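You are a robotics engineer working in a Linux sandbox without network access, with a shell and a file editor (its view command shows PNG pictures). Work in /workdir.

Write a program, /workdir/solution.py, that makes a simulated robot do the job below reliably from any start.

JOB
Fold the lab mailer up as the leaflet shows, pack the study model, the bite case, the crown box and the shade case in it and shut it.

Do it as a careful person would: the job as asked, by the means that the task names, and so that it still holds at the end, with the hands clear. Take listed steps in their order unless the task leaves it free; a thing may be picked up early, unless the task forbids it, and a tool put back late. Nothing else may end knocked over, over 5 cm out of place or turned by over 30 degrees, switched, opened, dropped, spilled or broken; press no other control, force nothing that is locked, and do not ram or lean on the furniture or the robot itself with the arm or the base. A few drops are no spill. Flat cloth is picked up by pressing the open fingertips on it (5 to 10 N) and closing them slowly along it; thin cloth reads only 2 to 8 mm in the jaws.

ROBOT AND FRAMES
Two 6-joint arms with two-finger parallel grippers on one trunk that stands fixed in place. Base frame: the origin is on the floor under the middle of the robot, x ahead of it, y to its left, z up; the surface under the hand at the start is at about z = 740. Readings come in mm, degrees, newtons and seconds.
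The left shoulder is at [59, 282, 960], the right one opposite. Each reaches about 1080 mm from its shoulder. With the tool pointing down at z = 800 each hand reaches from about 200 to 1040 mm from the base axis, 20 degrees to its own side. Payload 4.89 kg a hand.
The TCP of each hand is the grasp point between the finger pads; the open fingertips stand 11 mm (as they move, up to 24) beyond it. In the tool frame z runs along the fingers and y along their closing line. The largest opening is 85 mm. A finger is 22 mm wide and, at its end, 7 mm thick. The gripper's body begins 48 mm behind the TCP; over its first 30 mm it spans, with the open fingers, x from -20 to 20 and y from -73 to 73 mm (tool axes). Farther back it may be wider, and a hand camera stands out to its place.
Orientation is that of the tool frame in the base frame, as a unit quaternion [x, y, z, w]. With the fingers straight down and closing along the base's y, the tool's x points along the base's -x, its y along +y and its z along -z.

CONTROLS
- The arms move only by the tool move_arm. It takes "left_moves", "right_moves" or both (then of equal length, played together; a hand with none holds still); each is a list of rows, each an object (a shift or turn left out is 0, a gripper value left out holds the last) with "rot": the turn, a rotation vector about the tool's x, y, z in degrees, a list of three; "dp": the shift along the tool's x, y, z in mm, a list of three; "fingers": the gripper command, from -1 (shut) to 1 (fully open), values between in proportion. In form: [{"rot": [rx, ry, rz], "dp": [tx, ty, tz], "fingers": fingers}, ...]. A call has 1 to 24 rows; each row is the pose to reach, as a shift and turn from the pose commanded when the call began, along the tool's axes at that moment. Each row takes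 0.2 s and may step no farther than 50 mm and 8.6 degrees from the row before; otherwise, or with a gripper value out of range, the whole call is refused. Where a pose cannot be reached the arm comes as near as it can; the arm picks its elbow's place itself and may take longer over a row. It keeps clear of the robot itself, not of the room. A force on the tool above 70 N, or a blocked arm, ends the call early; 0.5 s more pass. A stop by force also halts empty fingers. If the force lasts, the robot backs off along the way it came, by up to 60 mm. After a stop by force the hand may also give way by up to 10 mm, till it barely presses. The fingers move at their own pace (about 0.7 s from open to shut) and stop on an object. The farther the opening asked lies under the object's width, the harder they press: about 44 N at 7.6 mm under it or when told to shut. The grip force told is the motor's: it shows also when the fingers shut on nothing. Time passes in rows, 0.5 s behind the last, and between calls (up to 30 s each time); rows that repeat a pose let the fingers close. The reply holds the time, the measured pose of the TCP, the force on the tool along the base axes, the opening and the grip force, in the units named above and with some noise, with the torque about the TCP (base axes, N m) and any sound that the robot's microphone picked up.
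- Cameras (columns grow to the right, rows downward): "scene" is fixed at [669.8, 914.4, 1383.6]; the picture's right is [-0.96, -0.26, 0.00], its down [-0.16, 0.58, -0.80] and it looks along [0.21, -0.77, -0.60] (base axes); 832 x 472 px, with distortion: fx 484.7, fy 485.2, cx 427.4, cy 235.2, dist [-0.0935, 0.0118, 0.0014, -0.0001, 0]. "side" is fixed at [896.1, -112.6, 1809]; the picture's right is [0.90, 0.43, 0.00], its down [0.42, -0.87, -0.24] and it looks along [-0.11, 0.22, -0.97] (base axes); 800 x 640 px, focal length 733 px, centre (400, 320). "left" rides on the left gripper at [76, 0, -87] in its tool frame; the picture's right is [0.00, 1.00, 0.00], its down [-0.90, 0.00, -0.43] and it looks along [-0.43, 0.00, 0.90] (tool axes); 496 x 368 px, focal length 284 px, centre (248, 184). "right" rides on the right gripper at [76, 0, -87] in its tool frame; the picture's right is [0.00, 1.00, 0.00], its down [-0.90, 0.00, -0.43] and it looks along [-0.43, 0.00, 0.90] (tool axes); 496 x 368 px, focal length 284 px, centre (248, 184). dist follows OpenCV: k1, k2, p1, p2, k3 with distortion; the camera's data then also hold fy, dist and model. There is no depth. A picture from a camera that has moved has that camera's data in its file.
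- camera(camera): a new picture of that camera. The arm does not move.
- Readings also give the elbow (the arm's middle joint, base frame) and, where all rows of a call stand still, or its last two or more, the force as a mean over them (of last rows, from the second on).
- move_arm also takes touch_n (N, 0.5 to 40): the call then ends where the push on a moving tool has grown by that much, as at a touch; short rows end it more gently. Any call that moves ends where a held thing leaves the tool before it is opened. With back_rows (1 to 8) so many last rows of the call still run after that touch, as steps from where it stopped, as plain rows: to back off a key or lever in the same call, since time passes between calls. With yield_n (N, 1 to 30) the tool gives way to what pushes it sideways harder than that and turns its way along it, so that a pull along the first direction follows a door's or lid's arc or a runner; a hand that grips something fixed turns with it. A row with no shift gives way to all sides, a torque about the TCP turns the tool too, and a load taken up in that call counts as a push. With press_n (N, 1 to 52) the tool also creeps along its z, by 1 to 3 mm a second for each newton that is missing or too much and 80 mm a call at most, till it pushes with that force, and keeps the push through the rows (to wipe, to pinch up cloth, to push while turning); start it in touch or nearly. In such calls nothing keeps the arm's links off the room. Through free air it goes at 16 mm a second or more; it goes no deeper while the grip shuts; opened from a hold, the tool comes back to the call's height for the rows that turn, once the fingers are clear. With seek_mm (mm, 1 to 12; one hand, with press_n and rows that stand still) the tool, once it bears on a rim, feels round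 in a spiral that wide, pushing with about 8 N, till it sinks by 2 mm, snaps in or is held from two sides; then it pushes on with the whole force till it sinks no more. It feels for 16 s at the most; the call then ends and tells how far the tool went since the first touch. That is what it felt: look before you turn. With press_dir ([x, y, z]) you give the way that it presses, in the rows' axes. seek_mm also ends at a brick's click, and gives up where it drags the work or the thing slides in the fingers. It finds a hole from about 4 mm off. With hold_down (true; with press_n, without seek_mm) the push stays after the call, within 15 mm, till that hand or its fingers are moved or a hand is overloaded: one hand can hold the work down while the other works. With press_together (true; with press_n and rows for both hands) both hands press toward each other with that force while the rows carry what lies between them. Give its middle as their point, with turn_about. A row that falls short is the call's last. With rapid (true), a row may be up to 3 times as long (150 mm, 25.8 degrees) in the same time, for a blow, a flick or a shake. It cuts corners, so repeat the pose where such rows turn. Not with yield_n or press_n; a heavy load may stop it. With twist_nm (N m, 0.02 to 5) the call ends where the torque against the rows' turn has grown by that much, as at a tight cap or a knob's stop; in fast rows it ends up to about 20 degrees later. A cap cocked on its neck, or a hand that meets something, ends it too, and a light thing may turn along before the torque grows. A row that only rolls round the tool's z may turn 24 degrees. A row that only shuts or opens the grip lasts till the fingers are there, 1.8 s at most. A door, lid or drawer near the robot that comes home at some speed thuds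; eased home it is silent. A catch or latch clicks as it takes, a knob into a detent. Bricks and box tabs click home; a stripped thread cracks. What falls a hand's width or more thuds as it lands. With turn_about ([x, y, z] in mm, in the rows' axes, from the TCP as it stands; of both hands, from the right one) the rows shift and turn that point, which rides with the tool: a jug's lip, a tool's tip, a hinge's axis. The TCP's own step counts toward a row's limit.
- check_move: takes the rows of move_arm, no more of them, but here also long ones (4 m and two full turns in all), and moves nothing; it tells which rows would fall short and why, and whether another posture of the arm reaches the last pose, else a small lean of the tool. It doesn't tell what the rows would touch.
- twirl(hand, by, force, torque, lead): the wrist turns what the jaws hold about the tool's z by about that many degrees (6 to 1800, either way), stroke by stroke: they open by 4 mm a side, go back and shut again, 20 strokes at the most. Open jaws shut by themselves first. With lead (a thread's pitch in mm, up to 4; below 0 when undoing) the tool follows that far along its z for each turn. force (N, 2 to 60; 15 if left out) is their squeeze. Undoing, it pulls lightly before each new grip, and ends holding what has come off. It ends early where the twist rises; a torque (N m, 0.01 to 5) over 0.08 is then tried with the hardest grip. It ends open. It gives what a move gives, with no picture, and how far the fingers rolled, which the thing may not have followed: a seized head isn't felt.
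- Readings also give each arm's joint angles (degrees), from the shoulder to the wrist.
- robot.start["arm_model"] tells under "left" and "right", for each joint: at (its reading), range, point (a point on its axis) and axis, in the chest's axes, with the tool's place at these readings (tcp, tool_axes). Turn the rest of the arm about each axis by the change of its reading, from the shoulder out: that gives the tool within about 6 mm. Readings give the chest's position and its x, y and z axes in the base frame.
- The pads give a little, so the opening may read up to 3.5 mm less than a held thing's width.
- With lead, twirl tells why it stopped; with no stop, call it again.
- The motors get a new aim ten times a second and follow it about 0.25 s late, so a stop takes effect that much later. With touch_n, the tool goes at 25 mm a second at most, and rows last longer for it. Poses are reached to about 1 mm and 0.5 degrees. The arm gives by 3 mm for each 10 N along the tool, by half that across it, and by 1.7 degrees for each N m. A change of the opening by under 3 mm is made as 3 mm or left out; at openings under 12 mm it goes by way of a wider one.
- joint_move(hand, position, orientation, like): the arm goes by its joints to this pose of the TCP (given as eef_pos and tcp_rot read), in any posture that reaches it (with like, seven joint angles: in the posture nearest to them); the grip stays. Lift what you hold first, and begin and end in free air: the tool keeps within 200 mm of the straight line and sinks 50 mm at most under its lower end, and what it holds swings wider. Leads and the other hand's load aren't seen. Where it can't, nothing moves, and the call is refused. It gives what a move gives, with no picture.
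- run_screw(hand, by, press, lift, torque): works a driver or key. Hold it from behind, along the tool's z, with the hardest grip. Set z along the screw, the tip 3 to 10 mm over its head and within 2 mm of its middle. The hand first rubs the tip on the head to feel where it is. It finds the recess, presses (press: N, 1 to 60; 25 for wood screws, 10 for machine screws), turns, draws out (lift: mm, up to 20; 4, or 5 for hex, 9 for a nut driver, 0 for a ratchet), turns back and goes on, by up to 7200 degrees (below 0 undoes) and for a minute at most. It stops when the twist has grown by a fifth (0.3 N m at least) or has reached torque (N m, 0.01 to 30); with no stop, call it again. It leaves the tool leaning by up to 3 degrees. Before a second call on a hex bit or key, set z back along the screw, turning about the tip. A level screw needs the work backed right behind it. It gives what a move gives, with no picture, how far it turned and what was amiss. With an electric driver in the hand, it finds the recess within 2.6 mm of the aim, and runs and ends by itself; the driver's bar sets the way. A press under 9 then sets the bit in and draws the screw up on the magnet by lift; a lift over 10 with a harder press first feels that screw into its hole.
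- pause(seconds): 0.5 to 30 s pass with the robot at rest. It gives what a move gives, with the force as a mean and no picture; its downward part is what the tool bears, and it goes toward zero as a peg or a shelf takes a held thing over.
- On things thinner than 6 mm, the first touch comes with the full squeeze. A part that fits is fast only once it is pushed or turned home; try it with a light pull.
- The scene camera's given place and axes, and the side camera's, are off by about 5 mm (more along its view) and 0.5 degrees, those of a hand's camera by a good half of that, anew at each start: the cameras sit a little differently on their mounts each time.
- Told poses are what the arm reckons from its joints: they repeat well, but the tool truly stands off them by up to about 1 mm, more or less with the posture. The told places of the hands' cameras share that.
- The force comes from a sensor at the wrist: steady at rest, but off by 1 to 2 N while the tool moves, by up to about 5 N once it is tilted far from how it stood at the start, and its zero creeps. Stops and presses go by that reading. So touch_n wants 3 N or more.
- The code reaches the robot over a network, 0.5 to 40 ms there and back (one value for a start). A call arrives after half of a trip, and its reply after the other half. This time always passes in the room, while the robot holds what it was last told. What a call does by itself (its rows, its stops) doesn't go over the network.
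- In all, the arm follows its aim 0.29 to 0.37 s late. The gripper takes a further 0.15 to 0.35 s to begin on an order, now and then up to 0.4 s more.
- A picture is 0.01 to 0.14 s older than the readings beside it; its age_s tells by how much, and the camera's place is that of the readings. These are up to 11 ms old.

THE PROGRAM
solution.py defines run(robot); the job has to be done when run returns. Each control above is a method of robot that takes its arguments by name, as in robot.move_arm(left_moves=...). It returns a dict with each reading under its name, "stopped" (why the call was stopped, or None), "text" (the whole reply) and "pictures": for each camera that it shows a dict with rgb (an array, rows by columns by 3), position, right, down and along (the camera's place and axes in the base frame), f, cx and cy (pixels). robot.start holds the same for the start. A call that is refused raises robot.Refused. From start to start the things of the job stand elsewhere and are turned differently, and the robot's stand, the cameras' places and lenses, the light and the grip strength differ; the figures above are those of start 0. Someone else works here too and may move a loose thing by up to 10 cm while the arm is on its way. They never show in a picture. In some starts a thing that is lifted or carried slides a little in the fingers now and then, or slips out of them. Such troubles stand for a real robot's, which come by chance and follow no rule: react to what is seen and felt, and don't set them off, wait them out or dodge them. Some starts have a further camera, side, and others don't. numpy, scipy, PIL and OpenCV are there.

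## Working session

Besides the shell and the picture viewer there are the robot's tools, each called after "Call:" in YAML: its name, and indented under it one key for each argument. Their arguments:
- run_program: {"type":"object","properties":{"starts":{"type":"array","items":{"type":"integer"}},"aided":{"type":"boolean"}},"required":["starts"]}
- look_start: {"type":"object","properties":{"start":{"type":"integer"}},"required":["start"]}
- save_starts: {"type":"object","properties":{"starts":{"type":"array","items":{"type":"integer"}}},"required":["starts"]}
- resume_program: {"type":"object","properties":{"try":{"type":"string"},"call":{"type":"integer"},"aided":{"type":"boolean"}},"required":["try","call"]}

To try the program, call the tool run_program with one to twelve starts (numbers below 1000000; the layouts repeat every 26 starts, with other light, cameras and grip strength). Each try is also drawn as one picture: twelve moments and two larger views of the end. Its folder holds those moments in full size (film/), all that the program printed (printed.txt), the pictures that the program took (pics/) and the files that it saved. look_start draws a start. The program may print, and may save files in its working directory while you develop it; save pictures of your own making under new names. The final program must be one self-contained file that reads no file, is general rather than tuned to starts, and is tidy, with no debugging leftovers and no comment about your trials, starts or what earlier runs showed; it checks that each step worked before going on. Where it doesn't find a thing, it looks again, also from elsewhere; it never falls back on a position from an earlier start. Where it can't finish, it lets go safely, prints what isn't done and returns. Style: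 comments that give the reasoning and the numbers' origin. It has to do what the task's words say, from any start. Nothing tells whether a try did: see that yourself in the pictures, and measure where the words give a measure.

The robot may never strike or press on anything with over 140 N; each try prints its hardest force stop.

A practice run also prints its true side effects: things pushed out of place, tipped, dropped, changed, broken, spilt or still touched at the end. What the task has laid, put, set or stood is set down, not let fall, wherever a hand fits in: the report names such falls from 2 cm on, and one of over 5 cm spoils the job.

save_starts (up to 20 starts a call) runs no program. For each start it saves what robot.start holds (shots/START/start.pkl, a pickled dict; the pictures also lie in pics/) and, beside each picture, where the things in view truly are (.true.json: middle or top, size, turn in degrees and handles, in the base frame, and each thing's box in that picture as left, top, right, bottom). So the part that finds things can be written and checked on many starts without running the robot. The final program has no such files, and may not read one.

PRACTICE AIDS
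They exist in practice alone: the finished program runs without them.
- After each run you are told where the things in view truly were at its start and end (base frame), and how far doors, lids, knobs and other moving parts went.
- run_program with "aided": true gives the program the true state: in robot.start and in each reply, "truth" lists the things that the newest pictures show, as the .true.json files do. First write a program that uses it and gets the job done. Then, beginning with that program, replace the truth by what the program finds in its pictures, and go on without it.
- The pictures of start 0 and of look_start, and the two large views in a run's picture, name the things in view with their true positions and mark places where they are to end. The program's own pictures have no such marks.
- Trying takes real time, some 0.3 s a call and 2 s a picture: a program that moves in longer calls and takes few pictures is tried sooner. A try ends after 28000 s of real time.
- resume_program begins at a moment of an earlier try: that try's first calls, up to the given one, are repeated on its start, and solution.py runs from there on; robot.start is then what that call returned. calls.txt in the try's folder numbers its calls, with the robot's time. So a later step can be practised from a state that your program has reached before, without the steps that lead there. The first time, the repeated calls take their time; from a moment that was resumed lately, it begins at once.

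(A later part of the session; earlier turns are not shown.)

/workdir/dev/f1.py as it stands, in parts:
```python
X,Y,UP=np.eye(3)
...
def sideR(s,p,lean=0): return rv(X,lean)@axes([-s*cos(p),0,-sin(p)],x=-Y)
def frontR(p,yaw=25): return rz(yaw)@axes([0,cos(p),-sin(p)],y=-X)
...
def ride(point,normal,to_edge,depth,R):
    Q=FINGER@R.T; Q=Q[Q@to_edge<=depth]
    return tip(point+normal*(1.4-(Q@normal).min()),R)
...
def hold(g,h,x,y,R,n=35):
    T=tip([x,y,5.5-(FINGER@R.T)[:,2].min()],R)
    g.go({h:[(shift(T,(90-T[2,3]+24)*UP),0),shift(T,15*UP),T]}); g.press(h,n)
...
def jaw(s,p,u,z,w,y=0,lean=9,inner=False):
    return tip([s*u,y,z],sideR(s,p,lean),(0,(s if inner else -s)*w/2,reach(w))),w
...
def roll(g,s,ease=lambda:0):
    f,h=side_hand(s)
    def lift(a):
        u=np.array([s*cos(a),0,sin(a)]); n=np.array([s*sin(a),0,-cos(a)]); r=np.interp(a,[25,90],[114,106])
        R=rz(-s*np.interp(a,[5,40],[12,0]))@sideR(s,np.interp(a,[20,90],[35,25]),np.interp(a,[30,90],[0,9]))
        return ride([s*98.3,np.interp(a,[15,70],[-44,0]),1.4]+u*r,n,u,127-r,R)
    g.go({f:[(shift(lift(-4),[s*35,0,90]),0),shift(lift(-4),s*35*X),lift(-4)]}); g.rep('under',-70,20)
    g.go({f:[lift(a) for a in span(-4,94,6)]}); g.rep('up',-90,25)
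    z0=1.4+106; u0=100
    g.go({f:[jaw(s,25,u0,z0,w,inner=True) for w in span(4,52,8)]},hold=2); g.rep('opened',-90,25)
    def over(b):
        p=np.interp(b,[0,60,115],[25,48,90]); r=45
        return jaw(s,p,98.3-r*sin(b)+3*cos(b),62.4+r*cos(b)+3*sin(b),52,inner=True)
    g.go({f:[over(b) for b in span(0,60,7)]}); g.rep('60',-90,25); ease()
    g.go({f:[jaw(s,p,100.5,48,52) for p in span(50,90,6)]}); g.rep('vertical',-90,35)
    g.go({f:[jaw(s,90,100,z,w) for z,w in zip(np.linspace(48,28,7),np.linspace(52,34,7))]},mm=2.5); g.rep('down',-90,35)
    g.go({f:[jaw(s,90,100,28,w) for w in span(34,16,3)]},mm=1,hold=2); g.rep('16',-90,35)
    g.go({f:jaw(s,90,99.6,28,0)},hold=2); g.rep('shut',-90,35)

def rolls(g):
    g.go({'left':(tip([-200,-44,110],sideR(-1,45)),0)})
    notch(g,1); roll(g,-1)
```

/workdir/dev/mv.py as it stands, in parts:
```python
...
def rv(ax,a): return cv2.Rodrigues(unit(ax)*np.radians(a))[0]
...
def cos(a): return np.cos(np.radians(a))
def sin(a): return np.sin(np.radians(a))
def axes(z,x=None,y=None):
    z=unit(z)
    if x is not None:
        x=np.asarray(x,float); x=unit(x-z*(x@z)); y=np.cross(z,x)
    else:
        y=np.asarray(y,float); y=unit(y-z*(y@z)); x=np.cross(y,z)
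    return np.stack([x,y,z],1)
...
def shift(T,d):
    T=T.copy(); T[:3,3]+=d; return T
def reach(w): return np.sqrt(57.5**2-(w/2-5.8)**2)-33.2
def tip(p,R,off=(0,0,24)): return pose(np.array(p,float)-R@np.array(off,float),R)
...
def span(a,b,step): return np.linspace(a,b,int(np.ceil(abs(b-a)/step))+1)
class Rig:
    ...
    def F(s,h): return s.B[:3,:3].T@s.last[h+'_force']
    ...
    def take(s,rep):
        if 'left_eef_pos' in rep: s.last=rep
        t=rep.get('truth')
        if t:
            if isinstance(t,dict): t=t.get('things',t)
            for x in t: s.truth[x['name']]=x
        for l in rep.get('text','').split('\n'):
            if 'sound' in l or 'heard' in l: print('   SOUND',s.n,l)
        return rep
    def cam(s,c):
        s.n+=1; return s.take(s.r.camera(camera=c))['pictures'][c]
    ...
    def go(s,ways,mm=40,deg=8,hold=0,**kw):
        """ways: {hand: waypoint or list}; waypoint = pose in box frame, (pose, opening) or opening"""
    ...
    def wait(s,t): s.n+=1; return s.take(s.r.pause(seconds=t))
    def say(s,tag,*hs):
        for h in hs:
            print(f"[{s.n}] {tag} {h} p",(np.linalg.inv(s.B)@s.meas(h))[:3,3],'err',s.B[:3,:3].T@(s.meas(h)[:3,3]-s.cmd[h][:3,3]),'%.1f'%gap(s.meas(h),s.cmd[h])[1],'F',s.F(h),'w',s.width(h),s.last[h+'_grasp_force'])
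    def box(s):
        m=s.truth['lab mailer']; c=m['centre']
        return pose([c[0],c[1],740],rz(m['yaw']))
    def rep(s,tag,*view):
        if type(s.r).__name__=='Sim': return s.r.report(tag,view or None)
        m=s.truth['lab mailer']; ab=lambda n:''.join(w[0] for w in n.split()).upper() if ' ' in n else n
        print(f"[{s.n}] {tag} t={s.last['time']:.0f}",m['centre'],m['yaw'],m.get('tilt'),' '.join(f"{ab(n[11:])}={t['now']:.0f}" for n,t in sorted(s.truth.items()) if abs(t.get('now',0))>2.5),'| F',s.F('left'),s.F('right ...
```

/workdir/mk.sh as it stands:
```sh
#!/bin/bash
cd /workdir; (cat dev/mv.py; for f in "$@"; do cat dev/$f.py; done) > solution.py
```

Call:
resume_program:
  try: "020_start23"
  call: 73
  aided: true

```text
start 23: the program ran to its end; ended at 211 s after 20 calls; force stops 0; side effects: lab mailer right front ear is still touched; picture: runs/025_start23/film.png
truly, at the start (base frame, mm): lab mailer middle [737.0, 18.0, 741.0], turned -109.0 degrees; study model middle [789.0, -324.0, 759.0], turned -22.0 degrees; lab mailer inside top [741.0, 17.0, 743.0], turned -109.0 degrees; bite case middle [868.0, -357.0, 758.0], turned -22.0 degrees; crown box middle [816.0, -250.0, 756.0], turned -22.0 degrees; shade case middle [896.0, -287.0, 755.0], turned -22.0 degrees; lab mailer front wall middle [655.0, 46.0, 741.0], turned to 0.0 degrees (shut 90.0, open 0.0); lab mailer left front ear middle [695.0, 159.0, 741.0], turned to -0.0 degrees (shut 90.0, open 0.0); lab mailer right front ear middle [618.0, -68.0, 741.0], turned to -0.0 degrees (shut 90.0, open 0.0); lab mailer left outer wall middle [779.0, 140.0, 741.0], turned to -0.0 degrees (shut 90.0, open 0.0); lab mailer right inner wall middle [675.0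, -168.0, 741.0], turned to 0.0 degrees (shut 90.0, open 0.0); lab mailer left wall top middle [789.0, 172.0, 741.0], turned to 0.0 degrees (shut 90.0, open 0.0); lab mailer left inner wall middle [800.0, 204.0, 741.0], turned to 0.0 degrees (shut 90.0, open 0.0); lab mailer right outer wall middle [696.0, -104.0, 741.0], turned to -0.0 degrees (shut 90.0, open 0.0); lab mailer right wall top middle [685.0, -136.0, 741.0], turned to 0.0 degrees (shut 90.0, open 0.0); lab mailer back wall middle [820.0, -10.0, 741.0], turned to -0.0 degrees (shut 90.0, open 0.0)
truly, at the end (base frame, mm): lab mailer middle [614.0, 259.0, 741.0], turned -91.0 degrees; study model middle [789.0, -324.0, 759.0], turned -22.0 degrees; lab mailer inside top [618.0, 259.0, 743.0], turned -91.0 degrees; bite case middle [868.0, -357.0, 758.0], turned -22.0 degrees; crown box middle [816.0, -250.0, 756.0], turned -22.0 degrees; shade case middle [896.0, -287.0, 755.0], turned -22.0 degrees; lab mailer left wall top middle [615.0, 355.0, 804.0], turned to 62.6 degrees (shut 90.0, open 0.0); lab mailer right front ear middle [581.0, 166.0, 770.0], turned to 93.5 degrees (shut 90.0, open 0.0); lab mailer left inner wall middle [615.0, 346.0, 776.0], turned to 107.6 degrees (shut 90.0, open 0.0); lab mailer left outer wall middle [615.0, 358.0, 772.0], turned to 89.7 degrees (shut 90.0, open 0.0); lab mailer left lid wing middle [690.0, 367.0, 857.0], turned to -1.4 degrees (shut 90.0, open 0.0); lab mailer left back ear middle [651.0, 354.0, 774.0], turned to 89.5 degrees (shut 90.0, open 0.0); lab mailer left front ear middle [585.0, 355.0, 770.0], turned to 89.5 degrees (shut 90.0, open 0.0); lab mailer right back ear middle [648.0, 162.0, 774.0], turned to 86.4 degrees (shut 90.0, open 0.0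); lab mailer right outer wall middle [611.0, 130.0, 742.0], turned to 0.6 degrees (shut 90.0, open 0.0); lab mailer right lid wing middle [685.0, 148.0, 857.0], turned to 0.0 degrees (shut 90.0, open 0.0)
truly, parts that move: lab mailer front wall turns from 90 (shut) to 0 (open) degrees: 0 at the start, 0 to 91.4 on the way, 91.4 at the end; lab mailer left front ear turns from 90 (shut) to 0 (open) degrees: -0 at the start, -0 to 90 on the way, 89.5 at the end; lab mailer right front ear turns from 90 (shut) to 0 (open) degrees: -0 at the start, -0 to 106.9 on the way, 93.5 at the end; lab mailer left outer wall turns from 90 (shut) to 0 (open) degrees: -0 at the start, -0 to 90.4 on the way, 89.7 at the end; lab mailer right inner wall turns from 90 (shut) to 0 (open) degrees: 0 at the start, 0 to 0 on the way, 0 at the end; lab mailer left wall top turns from 90 (shut) to 0 (open) degrees: 0 at the start, 0 to 70.5 on the way, 62.6 at the end; lab mailer left inner wall turns from 90 (shut) to 0 (open) degrees: 0 at the start, 0 to 120.3 on the way, 107.6 at the end; lab mailer right outer wall turns from 90 (shut) to 0 (open) degrees: -0 at the start, -0 to 2.8 on the way, 0.6 at the end
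[5] holder off t=188 [590.0, 266.0, 741.0] -91.0 0 BW=91 FW=81 LFE=89 LIW=98 LOW=89 LWT=60 RBE=87 RFE=85 | F [ 0.3 -0.3 -0.9] [ 0.2  0.2 -0.1] 24.4 48.8
[6] leaned t=190 [609.0, 266.0, 741.0] -94.0 0 BW=80 FW=81 LFE=89 LIW=106 LOW=89 LWT=57 RBE=86 RFE=85 | F [-1.8 -0.7  1. ] [-0.1  0.1 -0.3] 24.4 48.8
[7] pinch t=193 [613.0, 259.0, 742.0] -92.0 0 BW=81 FW=81 LFE=90 LIW=120 LOW=90 LWT=59 RBE=86 RFE=85 | F [-1.   0.5 -1.8] [-0.1  0.1 -0.1] 9.2 48.8
[8] down 9 t=195 [613.0, 259.0, 742.0] -91.0 0 BW=81 FW=81 LFE=90 LIW=119 LOW=90 LWT=60 RBE=86 RFE=85 | F [-0.6 -0.1  6.1] [-0.1  0.1 -0.3] 9.2 48.8
[8]  left p [-94.9  27.5  34. ] err [ 0.1 -0.1  4.4] 0.5 F [-0.6 -0.1  6.1] w 9.2 6.8
[9] down 2 t=197 [613.0, 259.0, 741.0] -91.0 0 BW=82 FW=81 LFE=90 LIW=119 LOW=90 LWT=61 RBE=86 RFE=85 | F [-1.7  0.8 15. ] [-0.1 -0.  -0.2] 9.2 48.8
[9]  left p [-94.9  27.8  31. ] err [0.1 0.2 8.4] 0.5 F [-1.7  0.8 15. ] w 9.2 6.5
[12] raised t=200 [613.0, 259.0, 741.0] -91.0 0 BW=82 FW=81 LFE=90 LIW=116 LOW=90 LWT=63 RBE=86 RFE=92 | F [-0.7  1.1 14.1] [  1.9 -13.2  42.2] 9.2 22.0
[13] down -3 t=202 [613.0, 259.0, 741.0] -91.0 0 BW=82 FW=81 LFE=90 LIW=114 LOW=90 LWT=66 RBE=86 RFE=92 | F [-0.8  0.4 24. ] [  1.4 -12.7  41.5] 9.2 21.6
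[13]  left p [-94.9  27.8  30.1] err [ 0.1  0.2 12.5] 0.4 F [-0.8  0.4 24. ] w 9.2 7.3
[14] down -8 t=203 [613.0, 259.0, 741.0] -91.0 0 BW=82 FW=81 LFE=90 LIW=111 LOW=90 LWT=69 RBE=86 RFE=92 | F [-0.6  1.1 36.4] [  1.7 -12.3  41.6] 9.2 21.6
[14]  left p [-94.9  27.5  29.5] err [ 0.1 -0.1 16.9] 0.5 F [-0.6  1.1 36.4] w 9.2 6.7
[15] down -13 t=205 [613.0, 259.0, 741.0] -91.0 0 BW=82 FW=81 LFE=90 LIW=110 LOW=90 LWT=70 RBE=86 RFE=92 | F [-0.6  1.5 46.4] [  0.9 -12.   41. ] 9.2 21.6
[15]  left p [-94.9  27.5  29.3] err [ 0.1 -0.1 21.7] 0.5 F [-0.6  1.5 46.4] w 9.2 7.5
[18] open t=210 [614.0, 259.0, 741.0] -91.0 0 BW=82 FW=91 LFE=90 LIW=109 LOW=90 LWT=64 RBE=86 RFE=94 | F [-0.6  0.8 -2.3] [  1.1 -11.7  43.3] 30.4 21.6
[20] end t=211 [614.0, 259.0, 741.0] -91.0 0 BW=82 FW=91 LFE=90 LIW=108 LOW=90 LWT=63 RBE=86 RFE=94 | F [-0.7  0.8 -2.5] [  1.1 -11.2  43.1] 30.4 21.2
```

```bash
cd /workdir && cat runs/025_start23/calls.txt | tail -22 | tr '\n' ';'; python - <<'E'
s=open('dev/mv.py').read()
s=s.replace("if 'sound' in l or 'heard' in l: print('   SOUND',s.n,l)","if l and not re.match(r'(time|left|right|chest|stopped|truth|picture|The picture)',l): print('   TEXT',s.n,l[:200])")
open('dev/mv.py','w').write(s)
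E
cat > dev/x2.py <<'E'
def run(robot):
    g=Rig(robot); g.cam('left'); g.B=g.box(); g.w={'left':6,'right':49}
    J=lambda z,w,y=42,lean=41:(tip([-95,y,z],sideR(-1,90,lean)),w)
    def at(a,dz=0,extra=0,e=0,s=1):
        r=44*cos(e); y=56.5+48.3*cos(a)-r*sin(a); z=1.4+48.3*sin(a)+r*cos(a); w=2*y-3+extra
        return tip([s*(95-44*sin(e)),0,z+dz],rv(X,np.interp(a,[78,90],[0,5]))@axes(-UP,x=s*X),(0,0,reach(w))),w
    g.go({'right':[at(78,15,4),at(78,-3,4)]},mm=8); g.rep('holder on')
    g.go({'left':20})
    g.go({'left':J(32,20)},mm=8,deg=4); g.rep('leaned')
    g.go({'left':J(30,6)},hold=2); g.rep('pinch')
    for z in (18,12,6):
        r=g.go({'left':J(z,6)},mm=3,hold=2); g.rep('down %d'%z); g.say('','left')
    g.cam('left')
    g.go({'right':[at(a,-np.interp(a,[78,90],[3,10]),np.interp(a,[78,90],[4,-3])) for a in span(78,90,1.6)]},hold=3); g.cam('right'); g.rep('raised')
    for z in (2,-2,-6):
        r=g.go({'left':J(z,6)},mm=2,hold=2); g.rep('down %d'%z); g.say('','left')
        if g.F('left')[2]>42: break
    g.cam('left')
    g.go({'left':J(25,6)},mm=5)
    g.go({'left':30,'right':at(78,15,4)},hold=2); g.rep('open')
    g.go({'left':shift(g.at('left'),60*UP)}); g.cam('left'); g.rep('end')
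E
./mk.sh f1 x2
```

```text
72 182.9 s move_arm;73 182.9 s camera;74 183.0 s camera;75 184.3 s move_arm;76 187.1 s move_arm;77 188.4 s move_arm;78 188.4 s camera;79 190.3 s move_arm;80 193.1 s move_arm;81 195.1 s move_arm;82 196.8 s move_arm;83 196.9 s camera;84 199.9 s move_arm;85 200.0 s camera;86 201.7 s move_arm;87 203.3 s move_arm;88 205.0 s move_arm;89 205.1 s camera;90 207.2 s move_arm;91 209.7 s move_arm;92 210.8 s move_arm;93 210.8 s camera;
```

Call:
resume_program:
  try: "025_start23"
  call: 80
  aided: true

```text
start 23: the program ran to its end; ended at 217 s after 19 calls; force stops 0; side effects: lab mailer lid is still touched; picture: runs/026_start23/film.png
truly, at the start (base frame, mm): lab mailer middle [737.0, 18.0, 741.0], turned -109.0 degrees; study model middle [789.0, -324.0, 759.0], turned -22.0 degrees; lab mailer inside top [741.0, 17.0, 743.0], turned -109.0 degrees; bite case middle [868.0, -357.0, 758.0], turned -22.0 degrees; crown box middle [816.0, -250.0, 756.0], turned -22.0 degrees; shade case middle [896.0, -287.0, 755.0], turned -22.0 degrees; lab mailer front wall middle [655.0, 46.0, 741.0], turned to 0.0 degrees (shut 90.0, open 0.0); lab mailer left front ear middle [695.0, 159.0, 741.0], turned to -0.0 degrees (shut 90.0, open 0.0); lab mailer right front ear middle [618.0, -68.0, 741.0], turned to -0.0 degrees (shut 90.0, open 0.0); lab mailer left outer wall middle [779.0, 140.0, 741.0], turned to -0.0 degrees (shut 90.0, open 0.0); lab mailer right inner wall middle [675.0, -168.0, 741.0], turned to 0.0 degrees (shut 90.0, open 0.0); lab mailer left wall top middle [789.0, 172.0, 741.0], turned to 0.0 degrees (shut 90.0, open 0.0); lab mailer left inner wall middle [800.0, 204.0, 741.0], turned to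 0.0 degrees (shut 90.0, open 0.0); lab mailer right outer wall middle [696.0, -104.0, 741.0], turned to -0.0 degrees (shut 90.0, open 0.0); lab mailer right wall top middle [685.0, -136.0, 741.0], turned to 0.0 degrees (shut 90.0, open 0.0); lab mailer back wall middle [820.0, -10.0, 741.0], turned to -0.0 degrees (shut 90.0, open 0.0)
truly, at the end (base frame, mm): lab mailer middle [618.0, 256.0, 742.0], turned -91.0 degrees; study model middle [789.0, -324.0, 759.0], turned -22.0 degrees; lab mailer inside top [622.0, 256.0, 744.0], turned -91.0 degrees; bite case middle [868.0, -357.0, 758.0], turned -22.0 degrees; crown box middle [816.0, -250.0, 756.0], turned -22.0 degrees; shade case middle [896.0, -287.0, 755.0], turned -22.0 degrees; lab mailer left lid wing middle [680.0, 365.0, 858.0], turned to -1.4 degrees (shut 90.0, open 0.0); lab mailer left wall top middle [621.0, 351.0, 803.0], turned to 93.6 degrees (shut 90.0, open 0.0); lab mailer right front ear middle [585.0, 160.0, 772.0], turned to 85.1 degrees (shut 90.0, open 0.0); lab mailer right lid wing middle [676.0, 146.0, 858.0], turned to -0.7 degrees (shut 90.0, open 0.0); lab mailer left back ear middle [652.0, 351.0, 771.0], turned to 89.5 degrees (shut 90.0, open 0.0); lab mailer right back ear middle [648.0, 159.0, 771.0], turned to 86.6 degrees (shut 90.0, open 0.0); lab mailer left outer wall middle [620.0, 355.0, 773.0], turned to 89.6 degrees (shut 90.0, open 0.0); lab mailer left inner wall middle [620.0, 348.0, 773.0], turned to 85.7 degrees (shut 90.0, open 0.0); lab mailer left front ear middle [589.0, 352.0, 772.0], turned to 89.5 degrees (shut 90.0, open 0.0); lab mailer right outer wall middle [616.0, 127.0, 743.0], turned to 0.5 degrees (shut 90.0, open 0.0)
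truly, parts that move: lab mailer front wall turns from 90 (shut) to 0 (open) degrees: 0 at the start, 0 to 91.4 on the way, 80.8 at the end; lab mailer left front ear turns from 90 (shut) to 0 (open) degrees: -0 at the start, -0 to 90 on the way, 89.5 at the end; lab mailer right front ear turns from 90 (shut) to 0 (open) degrees: -0 at the start, -0 to 106.9 on the way, 85.1 at the end; lab mailer left outer wall turns from 90 (shut) to 0 (open) degrees: -0 at the start, -0 to 90.4 on the way, 89.6 at the end; lab mailer right inner wall turns from 90 (shut) to 0 (open) degrees: 0 at the start, 0 to 0 on the way, 0 at the end; lab mailer left wall top turns from 90 (shut) to 0 (open) degrees: 0 at the start, 0 to 94.8 on the way, 93.6 at the end; lab mailer left inner wall turns from 90 (shut) to 0 (open) degrees: 0 at the start, 0 to 120.3 on the way, 85.7 at the end; lab mailer right outer wall turns from 90 (shut) to 0 (open) degrees: -0 at the start, -0 to 2.2 on the way, 0.5 at the end
   TEXT 1 taken
[2] holder on t=195 [613.0, 259.0, 742.0] -91.0 0 BW=81 LFE=90 LIW=120 LOW=90 LWT=60 RBE=87 RFE=85 | F [-0.8  0.3 -1.7] [ 1.  -1.1  8.5] 9.2 49.2
[4] leaned t=198 [615.0, 259.0, 741.0] -92.0 0 BW=81 LFE=90 LIW=114 LOW=90 LWT=56 RBE=86 RFE=84 | F [-0.   0.1 -1.8] [-0.   0.1  7.4] 20.0 49.2
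[5] pinch t=200 [615.0, 259.0, 742.0] -92.0 0 BW=81 LFE=90 LIW=120 LOW=90 LWT=60 RBE=86 RFE=84 | F [-1.4  1.  -2.2] [ 0.  -0.1  7. ] 9.2 49.2
[6] down 18 t=202 [615.0, 259.0, 741.0] -92.0 0 BW=82 LFE=90 LIW=118 LOW=90 LWT=61 RBE=86 RFE=84 | F [-1.2  0.7  6. ] [-0.2 -0.   6.8] 9.2 48.8
[6]  left p [-94.9  26.5  40.2] err [0.1 0.3 4.1] 0.8 F [-1.2  0.7  6. ] w 9.2 6.8
[7] down 12 t=203 [615.0, 259.0, 741.0] -92.0 0 BW=82 LFE=90 LIW=117 LOW=90 LWT=63 RBE=86 RFE=84 | F [-1.6  0.5 14.9] [-0.3  0.1  6.6] 9.2 48.8
[7]  left p [-95.1  26.2  37.7] err [-0.1 -0.1  7.6] 0.8 F [-1.6  0.5 14.9] w 9.2 6.8
[8] down 6 t=204 [615.0, 259.0, 741.0] -92.0 0 BW=82 LFE=90 LIW=111 LOW=90 LWT=69 RBE=86 RFE=84 | F [-1.   1.3 27.7] [-0.5 -0.2  5.8] 9.6 48.8
[8]  left p [-95.   25.9  36.2] err [ 0.  -0.4 12.1] 0.4 F [-1.   1.3 27.7] w 9.6 7.6
   TEXT 9 taken
   TEXT 10 heard: click, click
   TEXT 11 taken
[11] raised t=208 [615.0, 259.0, 741.0] -92.0 0 BW=82 LFE=90 LIW=95 LOW=90 LWT=85 RBE=88 RFE=86 | F [-1.   1.4 23.3] [-0.1 -0.7 14.5] 9.6 20.0
[12] down 2 t=209 [615.0, 259.0, 741.0] -92.0 0 BW=82 LFE=90 LIW=94 LOW=90 LWT=86 RBE=88 RFE=86 | F [ 1.1  0.7 32. ] [-0.4 -0.5 14. ] 9.6 20.0
[12]  left p [-95.   25.8  34.4] err [ 0.  -0.5 14.3] 0.6 F [ 1.1  0.7 32. ] w 9.6 7.9
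[13] down -2 t=211 [615.0, 259.0, 741.0] -92.0 0 BW=82 LFE=90 LIW=89 LOW=90 LWT=92 RBE=88 RFE=86 | F [ 1.3  1.4 40.6] [-0.5 -0.2 13.6] 9.6 20.0
[13]  left p [-95.1  26.   33.6] err [-0.1 -0.3 17.5] 0.8 F [ 1.3  1.4 40.6] w 9.6 8.0
[14] down -6 t=212 [615.0, 259.0, 741.0] -92.0 0 BW=82 LFE=90 LIW=86 LOW=90 LWT=95 RBE=88 RFE=86 | F [-0.8  0.3 48.9] [-0.3 -0.1 13.3] 9.6 20.0
[14]  left p [-95.1  25.9  33.2] err [-0.1 -0.4 21.1] 1.0 F [-0.8  0.3 48.9] w 9.6 8.0
   TEXT 15 taken
[17] open t=216 [618.0, 256.0, 742.0] -91.0 1 BW=90 LFE=90 LIW=86 LOW=90 LWT=94 RBE=87 RFE=85 | F [-1.   1.  -2.5] [-0.1 -0.2 -0.4] 30.4 48.0
   TEXT 19 taken
[19] end t=217 [618.0, 256.0, 742.0] -91.0 1 BW=90 LFE=90 LIW=86 LOW=90 LWT=94 RBE=87 RFE=85 | F [-1.2  1.3 -2.9] [ 0.2  0.1 -0.1] 30.4 47.6
```

```bash
cd /workdir
sed -i "s/(time|left|right|chest|stopped|truth|picture|The picture)/(time|left|right|chest|stopped|truth|taken)/" dev/mv.py
cat > dev/x2.py <<'E'
def run(robot):
    g=Rig(robot); g.cam('left'); g.B=g.box(); g.w={'left':6,'right':20}; g.pressing={'right'}
    J=lambda z,w,y=42,lean=39:(tip([-95,y,z],sideR(-1,90,lean)),w)
    g.go({'left':20})
    g.go({'left':J(32,20)},mm=8,deg=4); g.rep('leaned')
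    g.go({'left':J(30,6)},hold=2); g.rep('pinch')
    for z in (12,6,2,-2,-6):
        r=g.go({'left':J(z,6)},mm=3,hold=2); g.rep('down %d'%z); g.say('','left')
        if g.F('left')[2]>45: break
    g.go({'left':J(25,6)},mm=5)
    g.go({'left':30,'right':shift(g.at('right'),30*UP)},hold=2); g.rep('open')
    g.go({'left':shift(g.at('left'),60*UP)}); g.cam('left'); g.rep('end')
E
./mk.sh f1 x2
```

```text
(no output)
```

Call:
resume_program:
  try: "020_start23"
  call: 73
  aided: true

```text
start 23: the program ran to its end; ended at 205 s after 15 calls; force stops 0; side effects: lab mailer left side is still touched; lab mailer left inner is still touched; picture: runs/027_start23/film.png
truly, at the start (base frame, mm): lab mailer middle [737.0, 18.0, 741.0], turned -109.0 degrees; study model middle [789.0, -324.0, 759.0], turned -22.0 degrees; lab mailer inside top [741.0, 17.0, 743.0], turned -109.0 degrees; bite case middle [868.0, -357.0, 758.0], turned -22.0 degrees; crown box middle [816.0, -250.0, 756.0], turned -22.0 degrees; shade case middle [896.0, -287.0, 755.0], turned -22.0 degrees; lab mailer front wall middle [655.0, 46.0, 741.0], turned to 0.0 degrees (shut 90.0, open 0.0); lab mailer left front ear middle [695.0, 159.0, 741.0], turned to -0.0 degrees (shut 90.0, open 0.0); lab mailer right front ear middle [618.0, -68.0, 741.0], turned to -0.0 degrees (shut 90.0, open 0.0); lab mailer left outer wall middle [779.0, 140.0, 741.0], turned to -0.0 degrees (shut 90.0, open 0.0); lab mailer right inner wall middle [675.0, -168.0, 741.0], turned to 0.0 degrees (shut 90.0, open 0.0); lab mailer left wall top middle [789.0, 172.0, 741.0], turned to 0.0 degrees (shut 90.0, open 0.0); lab mailer left inner wall middle [800.0, 204.0, 741.0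], turned to 0.0 degrees (shut 90.0, open 0.0); lab mailer right outer wall middle [696.0, -104.0, 741.0], turned to -0.0 degrees (shut 90.0, open 0.0); lab mailer right wall top middle [685.0, -136.0, 741.0], turned to 0.0 degrees (shut 90.0, open 0.0); lab mailer back wall middle [820.0, -10.0, 741.0], turned to -0.0 degrees (shut 90.0, open 0.0)
truly, at the end (base frame, mm): lab mailer middle [592.0, 274.0, 782.0], turned -90.0 degrees; study model middle [789.0, -324.0, 759.0], turned -22.0 degrees; lab mailer inside top [596.0, 273.0, 784.0], turned -90.0 degrees; bite case middle [868.0, -357.0, 758.0], turned -22.0 degrees; crown box middle [816.0, -250.0, 756.0], turned -22.0 degrees; shade case middle [896.0, -287.0, 755.0], turned -22.0 degrees; lab mailer left back ear middle [627.0, 360.0, 833.0], turned to 89.2 degrees (shut 90.0, open 0.0); lab mailer left inner wall middle [591.0, 344.0, 837.0], turned to 97.3 degrees (shut 90.0, open 0.0); lab mailer left outer wall middle [591.0, 364.0, 833.0], turned to 88.2 degrees (shut 90.0, open 0.0); lab mailer left wall top middle [591.0, 356.0, 864.0], turned to 55.2 degrees (shut 90.0, open 0.0); lab mailer right front ear middle [557.0, 172.0, 794.0], turned to 84.9 degrees (shut 90.0, open 0.0); lab mailer right back ear middle [629.0, 173.0, 794.0], turned to 86.4 degrees (shut 90.0, open 0.0); lab mailer left front ear middle [556.0, 360.0, 833.0], turned to 89.2 degrees (shut 90.0, open 0.0); lab mailer right outer wall middle [593.0, 147.0, 757.0], turned to 2.0 degrees (shut 90.0, open 0.0); lab mailer left lid wing middle [665.0, 358.0, 917.0], turned to -1.5 degrees (shut 90.0, open 0.0); lab mailer back wall middle [653.0, 268.0, 812.0], turned to 82.1 degrees (shut 90.0, open 0.0)
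truly, parts that move: lab mailer front wall turns from 90 (shut) to 0 (open) degrees: 0 at the start, 0 to 91.4 on the way, 82.1 at the end; lab mailer left front ear turns from 90 (shut) to 0 (open) degrees: -0 at the start, -0 to 89.8 on the way, 89.2 at the end; lab mailer right front ear turns from 90 (shut) to 0 (open) degrees: -0 at the start, -0 to 106.9 on the way, 84.9 at the end; lab mailer left outer wall turns from 90 (shut) to 0 (open) degrees: -0 at the start, -0 to 90.3 on the way, 88.2 at the end; lab mailer right inner wall turns from 90 (shut) to 0 (open) degrees: 0 at the start, 0 to 0 on the way, 0 at the end; lab mailer left wall top turns from 90 (shut) to 0 (open) degrees: 0 at the start, 0 to 70.5 on the way, 55.2 at the end; lab mailer left inner wall turns from 90 (shut) to 0 (open) degrees: 0 at the start, 0 to 116 on the way, 97.3 at the end; lab mailer right outer wall turns from 90 (shut) to 0 (open) degrees: -0 at the start, -0 to 2 on the way, 2 at the end
[3] leaned t=187 [591.0, 259.0, 741.0] -91.0 0 BW=91 FW=91 LFE=90 LIW=109 LOW=90 LWT=63 RBE=109 RFE=107 | F [ 1.3 -0.1 -1.6] [ 1.3 -2.5 34.2] 20.0 45.6
[4] pinch t=188 [591.0, 259.0, 741.0] -91.0 0 BW=91 FW=91 LFE=90 LIW=116 LOW=90 LWT=64 RBE=109 RFE=107 | F [ 1.  -0.4 -1.1] [ 0.6 -2.2 33.9] 9.2 45.6
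[5] down 12 t=190 [591.0, 259.0, 741.0] -91.0 0 BW=91 FW=91 LFE=90 LIW=116 LOW=90 LWT=64 RBE=109 RFE=107 | F [1.3 1.4 8.7] [ 0.  -1.4 33.6] 9.2 45.6
[5]  left p [-94.7  27.4  36.1] err [0.3 0.5 5.4] 0.3 F [1.3 1.4 8.7] w 9.2 8.8
[6] down 6 t=192 [591.0, 259.0, 741.0] -91.0 0 BW=91 FW=91 LFE=90 LIW=112 LOW=90 LWT=68 RBE=109 RFE=107 | F [ 0.2  1.8 23.8] [-0.6 -0.8 33.2] 9.2 45.6
[6]  left p [-94.8  27.1  35.1] err [ 0.2  0.3 10.4] 0.2 F [ 0.2  1.8 23.8] w 9.2 9.3
[7] down 2 t=193 [591.0, 259.0, 741.0] -91.0 0 BW=91 FW=91 LFE=90 LIW=111 LOW=90 LWT=69 RBE=109 RFE=107 | F [ 0.6  1.8 32.6] [-1.  -0.2 32.4] 9.2 45.6
[7]  left p [-94.8  26.9  34.6] err [ 0.2  0.1 13.9] 0.4 F [ 0.6  1.8 32.6] w 9.2 9.1
[8] down -2 t=195 [591.0, 259.0, 741.0] -91.0 0 BW=91 FW=91 LFE=90 LIW=110 LOW=90 LWT=70 RBE=109 RFE=107 | F [ 2.3  1.1 41.3] [-1.6  0.6 31.9] 9.2 45.2
[8]  left p [-94.8  26.9  34.2] err [ 0.2  0.1 17.5] 0.8 F [ 2.3  1.1 41.3] w 9.2 8.7
[9] down -6 t=196 [591.0, 259.0, 741.0] -91.0 0 BW=91 FW=91 LFE=90 LIW=110 LOW=90 LWT=70 RBE=109 RFE=107 | F [ 2.5  2.3 51.4] [-1.9  0.5 31.9] 9.2 45.2
[9]  left p [-94.8  26.6  33.7] err [ 0.2 -0.2 21. ] 1.2 F [ 2.5  2.3 51.4] w 9.2 9.0
  STOP 12 stopped in row 3 (right hand): the held thing left the tool; the commanded pose is now the measured one
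[13] open t=204 [592.0, 267.0, 742.0] -89.0 1 BW=82 FW=91 LFE=89 LIW=100 LOW=88 LWT=56 RBE=86 RFE=85 | F [-0.7  1.2 -2.9] [-0.1 -0.4 -0.9] 30.4 20.0
[15] end t=205 [592.0, 274.0, 782.0] -90.0 12 BW=82 FW=82 LBE=89 LFE=89 LIW=97 LOW=88 LWT=55 RBE=86 RFE=85 | F [-1.3  1.2 -3. ] [-0.2 -0.6 -0.6] 30.4 20.0
```

```bash
cd /workdir
cat > dev/x2.py <<'E'
def run(robot):
    g=Rig(robot); g.cam('side'); g.B=g.box(); g.w={'left':0,'right':0}; g.pressing={'left'}
    def on(a):
        u=np.array([0,-cos(a),sin(a)]); n=np.array([0,-sin(a),-cos(a)])
        return ride([-24,-56.5,1.4]+u*48,n,u,13,frontR(np.interp(a,[70,135],[28,45]),np.interp(a,[0,40],[28,25])))
    for t in (20,20,30):
        g.wait(t); g.rep('dwelt')
        g.go({'right':[on(a) for a in span(134,74,12)]},hold=2); g.cam('side'); g.rep('released')
        g.go({'right':[on(a) for a in span(74,134,12)]})
E
./mk.sh f1 x2
```

```text
(no output)
```

Call:
resume_program:
  try: "019_start23"
  call: 28
  aided: true

```text
start 23: the program ran to its end; ended at 155 s after 13 calls; force stops 0; side effects: lab mailer front is still touched; lab mailer is still touched; picture: runs/028_start23/film.png
truly, at the start (base frame, mm): lab mailer middle [737.0, 18.0, 741.0], turned -109.0 degrees; study model middle [789.0, -324.0, 759.0], turned -22.0 degrees; lab mailer inside top [741.0, 17.0, 743.0], turned -109.0 degrees; bite case middle [868.0, -357.0, 758.0], turned -22.0 degrees; crown box middle [816.0, -250.0, 756.0], turned -22.0 degrees; shade case middle [896.0, -287.0, 755.0], turned -22.0 degrees; lab mailer front wall middle [655.0, 46.0, 741.0], turned to 0.0 degrees (shut 90.0, open 0.0); lab mailer left front ear middle [695.0, 159.0, 741.0], turned to -0.0 degrees (shut 90.0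, open 0.0); lab mailer right front ear middle [618.0, -68.0, 741.0], turned to -0.0 degrees (shut 90.0, open 0.0); lab mailer left outer wall middle [779.0, 140.0, 741.0], turned to -0.0 degrees (shut 90.0, open 0.0); lab mailer right inner wall middle [675.0, -168.0, 741.0], turned to 0.0 degrees (shut 90.0, open 0.0); lab mailer left wall top middle [789.0, 172.0, 741.0], turned to 0.0 degrees (shut 90.0, open 0.0); lab mailer left inner wall middle [800.0, 204.0, 741.0], turned to 0.0 degrees (shut 90.0, open 0.0); lab mailer right outer wall middle [696.0, -104.0, 741.0], turned to -0.0 degrees (shut 90.0, open 0.0); lab mailer right wall top middle [685.0, -136.0, 741.0], turned to 0.0 degrees (shut 90.0, open 0.0); lab mailer back wall middle [820.0, -10.0, 741.0], turned to -0.0 degrees (shut 90.0, open 0.0)
truly, at the end (base frame, mm): lab mailer middle [590.0, 258.0, 741.0], turned -91.0 degrees; study model middle [789.0, -324.0, 759.0], turned -22.0 degrees; lab mailer inside top [594.0, 258.0, 743.0], turned -91.0 degrees; bite case middle [868.0, -357.0, 758.0], turned -22.0 degrees; crown box middle [816.0, -250.0, 756.0], turned -22.0 degrees; shade case middle [896.0, -287.0, 755.0], turned -22.0 degrees; lab mailer front wall middle [555.0, 259.0, 763.0], turned to 134.5 degrees (shut 90.0, open 0.0); lab mailer back wall middle [654.0, 257.0, 771.0], turned to 75.7 degrees (shut 90.0, open 0.0); lab mailer left front ear middle [555.0, 378.0, 762.0], turned to -0.5 degrees (shut 90.0, open 0.0); lab mailer lid middle [674.0, 257.0, 854.0], turned to 1.2 degrees (shut 90.0, open 0.0); lab mailer left back ear middle [655.0, 377.0, 770.0], turned to 0.0 degrees (shut 90.0, open 0.0); lab mailer left outer wall middle [592.0, 387.0, 742.0], turned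 to 0.0 degrees (shut 90.0, open 0.0); lab mailer right front ear middle [552.0, 139.0, 762.0], turned to -0.5 degrees (shut 90.0, open 0.0); lab mailer right back ear middle [652.0, 137.0, 770.0], turned to 0.0 degrees (shut 90.0, open 0.0); lab mailer right outer wall middle [588.0, 129.0, 741.0], turned to 0.0 degrees (shut 90.0, open 0.0); lab mailer left lid wing middle [675.0, 367.0, 855.0], turned to 0.0 degrees (shut 90.0, open 0.0)
truly, parts that move: lab mailer front wall turns from 90 (shut) to 0 (open) degrees: 0 at the start, -0.3 to 134.5 on the way, 134.5 at the end; lab mailer left front ear turns from 90 (shut) to 0 (open) degrees: -0 at the start, -0.5 to -0 on the way, -0.5 at the end; lab mailer right front ear turns from 90 (shut) to 0 (open) degrees: -0 at the start, -0.5 to -0 on the way, -0.5 at the end; lab mailer left outer wall turns from 90 (shut) to 0 (open) degrees: -0 at the start, -0 to -0 on the way, 0 at the end; lab mailer right inner wall turns from 90 (shut) to 0 (open) degrees: 0 at the start, 0 to 0 on the way, 0 at the end; lab mailer left wall top turns from 90 (shut) to 0 (open) degrees: 0 at the start, 0 to 0 on the way, 0 at the end; lab mailer left inner wall turns from 90 (shut) to 0 (open) degrees: 0 at the start, 0 to 0 on the way, -0 at the end; lab mailer right outer wall turns from 90 (shut) to 0 (open) degrees: -0 at the start, -0 to -0 on the way, 0 at the end
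[2] dwelt t=90 [589.0, 258.0, 741.0] -91.0 0 BW=76 FW=131 | F [ 0.6 -3.7 34.3] [-3.  -3.8  3.6] 0.0 0.0
[4] released t=93 [589.0, 258.0, 741.0] -91.0 0 BW=76 FW=78 | F [ 0.5 -3.7 34.7] [-3.9 -2.7  1.5] 0.0 0.0
[6] dwelt t=116 [590.0, 258.0, 741.0] -91.0 0 BW=76 FW=134 | F [ 0.3 -1.9 34.4] [-3.8 -5.9  2.6] 0.0 0.0
[8] released t=118 [590.0, 258.0, 741.0] -91.0 0 BW=76 FW=80 | F [ 0.4 -2.1 34.3] [-3.5 -3.   1.6] 0.0 0.0
[10] dwelt t=150 [590.0, 258.0, 741.0] -91.0 0 BW=76 FW=134 | F [ 0.1 -0.4 33.6] [-3.8 -5.9  2.7] 0.0 0.0
[12] released t=153 [590.0, 258.0, 741.0] -91.0 0 BW=76 FW=80 | F [-0.1 -0.4 34. ] [-3.5 -2.6  1.6] 0.0 0.0
```

```bash
cd /workdir
cat > dev/x2.py <<'E'
def run(robot):
    g=Rig(robot); g.cam('side'); g.B=g.box(); g.w={'left':0,'right':0}; g.pressing={'left'}
    def on(a):
        u=np.array([0,-cos(a),sin(a)]); n=np.array([0,-sin(a),-cos(a)])
        return ride([-24,-56.5,1.4]+u*48,n,u,13,frontR(np.interp(a,[70,135,160],[28,45,50]),np.interp(a,[0,40],[28,25])))
    for a in (138,142,146,150,155):
        g.go({'right':on(a)},hold=3); g.rep('a=%d'%a)
    g.cam('side'); g.cam('right'); g.cam('left')
    g.wait(8)
    g.go({'right':[on(a) for a in span(150,74,12)]},hold=2); g.cam('side'); g.rep('released')
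E
./mk.sh f1 x2
```

```text
(no output)
```

Call:
resume_program:
  try: "019_start23"
  call: 28
  aided: true

```text
start 23: the program ran to its end; ended at 89 s after 12 calls; force stops 0; side effects: lab mailer is still touched; picture: runs/029_start23/film.png
truly, at the start (base frame, mm): lab mailer middle [737.0, 18.0, 741.0], turned -109.0 degrees; study model middle [789.0, -324.0, 759.0], turned -22.0 degrees; lab mailer inside top [741.0, 17.0, 743.0], turned -109.0 degrees; bite case middle [868.0, -357.0, 758.0], turned -22.0 degrees; crown box middle [816.0, -250.0, 756.0], turned -22.0 degrees; shade case middle [896.0, -287.0, 755.0], turned -22.0 degrees; lab mailer front wall middle [655.0, 46.0, 741.0], turned to 0.0 degrees (shut 90.0, open 0.0); lab mailer left front ear middle [695.0, 159.0, 741.0], turned to -0.0 degrees (shut 90.0, open 0.0); lab mailer right front ear middle [618.0, -68.0, 741.0], turned to -0.0 degrees (shut 90.0, open 0.0); lab mailer left outer wall middle [779.0, 140.0, 741.0], turned to -0.0 degrees (shut 90.0, open 0.0); lab mailer right inner wall middle [675.0, -168.0, 741.0], turned to 0.0 degrees (shut 90.0, open 0.0); lab mailer left wall top middle [789.0, 172.0, 741.0], turned to 0.0 degrees (shut 90.0, open 0.0); lab mailer left inner wall middle [800.0, 204.0, 741.0], turned to 0.0 degrees (shut 90.0, open 0.0); lab mailer right outer wall middle [696.0, -104.0, 741.0], turned to -0.0 degrees (shut 90.0, open 0.0); lab mailer right wall top middle [685.0, -136.0, 741.0], turned to 0.0 degrees (shut 90.0, open 0.0); lab mailer back wall middle [820.0, -10.0, 741.0], turned to -0.0 degrees (shut 90.0, open 0.0)
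truly, at the end (base frame, mm): lab mailer middle [589.0, 258.0, 741.0], turned -91.0 degrees; study model middle [789.0, -324.0, 759.0], turned -22.0 degrees; lab mailer inside top [593.0, 258.0, 743.0], turned -91.0 degrees; bite case middle [868.0, -357.0, 758.0], turned -22.0 degrees; crown box middle [816.0, -250.0, 756.0], turned -22.0 degrees; shade case middle [896.0, -287.0, 755.0], turned -22.0 degrees; lab mailer front wall middle [532.0, 259.0, 772.0], turned to 87.5 degrees (shut 90.0, open 0.0); lab mailer back wall middle [653.0, 257.0, 771.0], turned to 75.7 degrees (shut 90.0, open 0.0); lab mailer left front ear middle [527.0, 378.0, 770.0], turned to -13.1 degrees (shut 90.0, open 0.0); lab mailer lid middle [673.0, 257.0, 854.0], turned to 1.3 degrees (shut 90.0, open 0.0); lab mailer left back ear middle [655.0, 377.0, 770.0], turned to 0.0 degrees (shut 90.0, open 0.0); lab mailer left outer wall middle [591.0, 387.0, 742.0], turned to 0.0 degrees (shut 90.0, open 0.0); lab mailer right back ear middle [652.0, 137.0, 770.0], turned to 0.0 degrees (shut 90.0, open 0.0); lab mailer right outer wall middle [588.0, 129.0, 742.0], turned to 0.0 degrees (shut 90.0, open 0.0); lab mailer right front ear middle [525.0, 140.0, 770.0], turned to -13.1 degrees (shut 90.0, open 0.0); lab mailer left lid wing middle [675.0, 366.0, 855.0], turned to 0.0 degrees (shut 90.0, open 0.0)
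truly, parts that move: lab mailer front wall turns from 90 (shut) to 0 (open) degrees: 0 at the start, 0 to 146.9 on the way, 87.5 at the end; lab mailer left front ear turns from 90 (shut) to 0 (open) degrees: -0 at the start, -27.9 to -0 on the way, -13.1 at the end; lab mailer right front ear turns from 90 (shut) to 0 (open) degrees: -0 at the start, -27.9 to -0 on the way, -13.1 at the end; lab mailer left outer wall turns from 90 (shut) to 0 (open) degrees: -0 at the start, -0 to -0 on the way, 0 at the end; lab mailer right inner wall turns from 90 (shut) to 0 (open) degrees: 0 at the start, 0 to 0 on the way, 0 at the end; lab mailer left wall top turns from 90 (shut) to 0 (open) degrees: 0 at the start, 0 to 0 on the way, 0 at the end; lab mailer left inner wall turns from 90 (shut) to 0 (open) degrees: 0 at the start, 0 to 0 on the way, 0 at the end; lab mailer right outer wall turns from 90 (shut) to 0 (open) degrees: -0 at the start, -0 to -0 on the way, 0 at the end
[2] a=138 t=71 [589.0, 258.0, 741.0] -91.0 0 BW=76 FW=136 | F [ 0.8 -4.6 34.4] [-1.8 -5.2  6.1] 0.0 0.0
[3] a=142 t=72 [589.0, 258.0, 741.0] -91.0 0 BW=76 FW=138 LFE=-7 RFE=-7 | F [ 0.5 -4.1 34.4] [-0.9 -7.3  6.9] 0.0 0.0
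[4] a=146 t=74 [589.0, 258.0, 741.0] -91.0 0 BW=76 FW=140 LFE=-11 RFE=-11 | F [ 0.6 -3.9 34.3] [-0.8 -8.3  7.8] 0.0 0.0
[5] a=150 t=75 [589.0, 258.0, 741.0] -91.0 0 BW=76 FW=142 LFE=-16 RFE=-16 | F [ 0.7 -3.9 34. ] [-1.9 -9.4 10.4] 0.0 0.0
[6] a=155 t=77 [589.0, 258.0, 741.0] -91.0 0 BW=76 FW=146 LFE=-25 RFE=-25 | F [ 0.6 -3.3 33.5] [ -0.5 -11.6  11.9] 0.0 0.0
[12] released t=89 [589.0, 258.0, 741.0] -91.0 0 BW=76 FW=88 LFE=-13 RFE=-13 | F [ 0.7 -3.2 34.4] [-4.  -2.9  1.1] 0.0 0.0
```

```bash
cd /workdir
python - <<'E'
s=open('dev/f1.py').read()
i=s.index("    g.go({f:[jaw(s,90,100,z,w)"); j=s.index('def rolls')
s=s[:i]+'''    g.go({f:[jaw(s,90,100,z,w) for z,w in zip(np.linspace(48,30,7),np.linspace(52,34,7))]},mm=3); g.rep('down',-90,35)
    J=lambda z,w,t=1:(tip([s*95.2,42*t,z],sideR(s,90,9+30*t)),w)
    g.go({f:[J(30,w,t) for w,t in zip(np.linspace(34,20,6),np.linspace(0,1,6))]},mm=6); g.rep('leaned',-90,35)
    g.go({f:J(28,6)},hold=1); g.rep('pinch',-90,35)
    for z in (8,3,-1,-5,-9):
        r=g.go({f:J(z,6)},mm=3,hold=2); g.rep('press %d'%z)
        if g.F(f)[2]>47: break
    g.go({f:J(25,6)},mm=6); g.go({f:J(25,60)},hold=1); g.go({f:J(95,60)}); g.rep('off',-90,35)

'''+s[j:]
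open('dev/f1.py','w').write(s)
E
cat > dev/x2.py <<'E'
def run(robot):
    g=Rig(robot); g.cam('right'); g.B=g.box(); g.w={'left':0,'right':20}
    g.wait(8)
    g.go({'right':[shift(g.at('right'),25*UP)]},mm=10); g.cam('side'); g.rep('released')
    hold(g,'right',35,10,sideR(1,82,10)); g.cam('side'); g.rep('held')
    roll(g,-1); g.cam('left'); g.cam('side'); g.rep('end')
E
./mk.sh f1 x2
```

```text
(no output)
```

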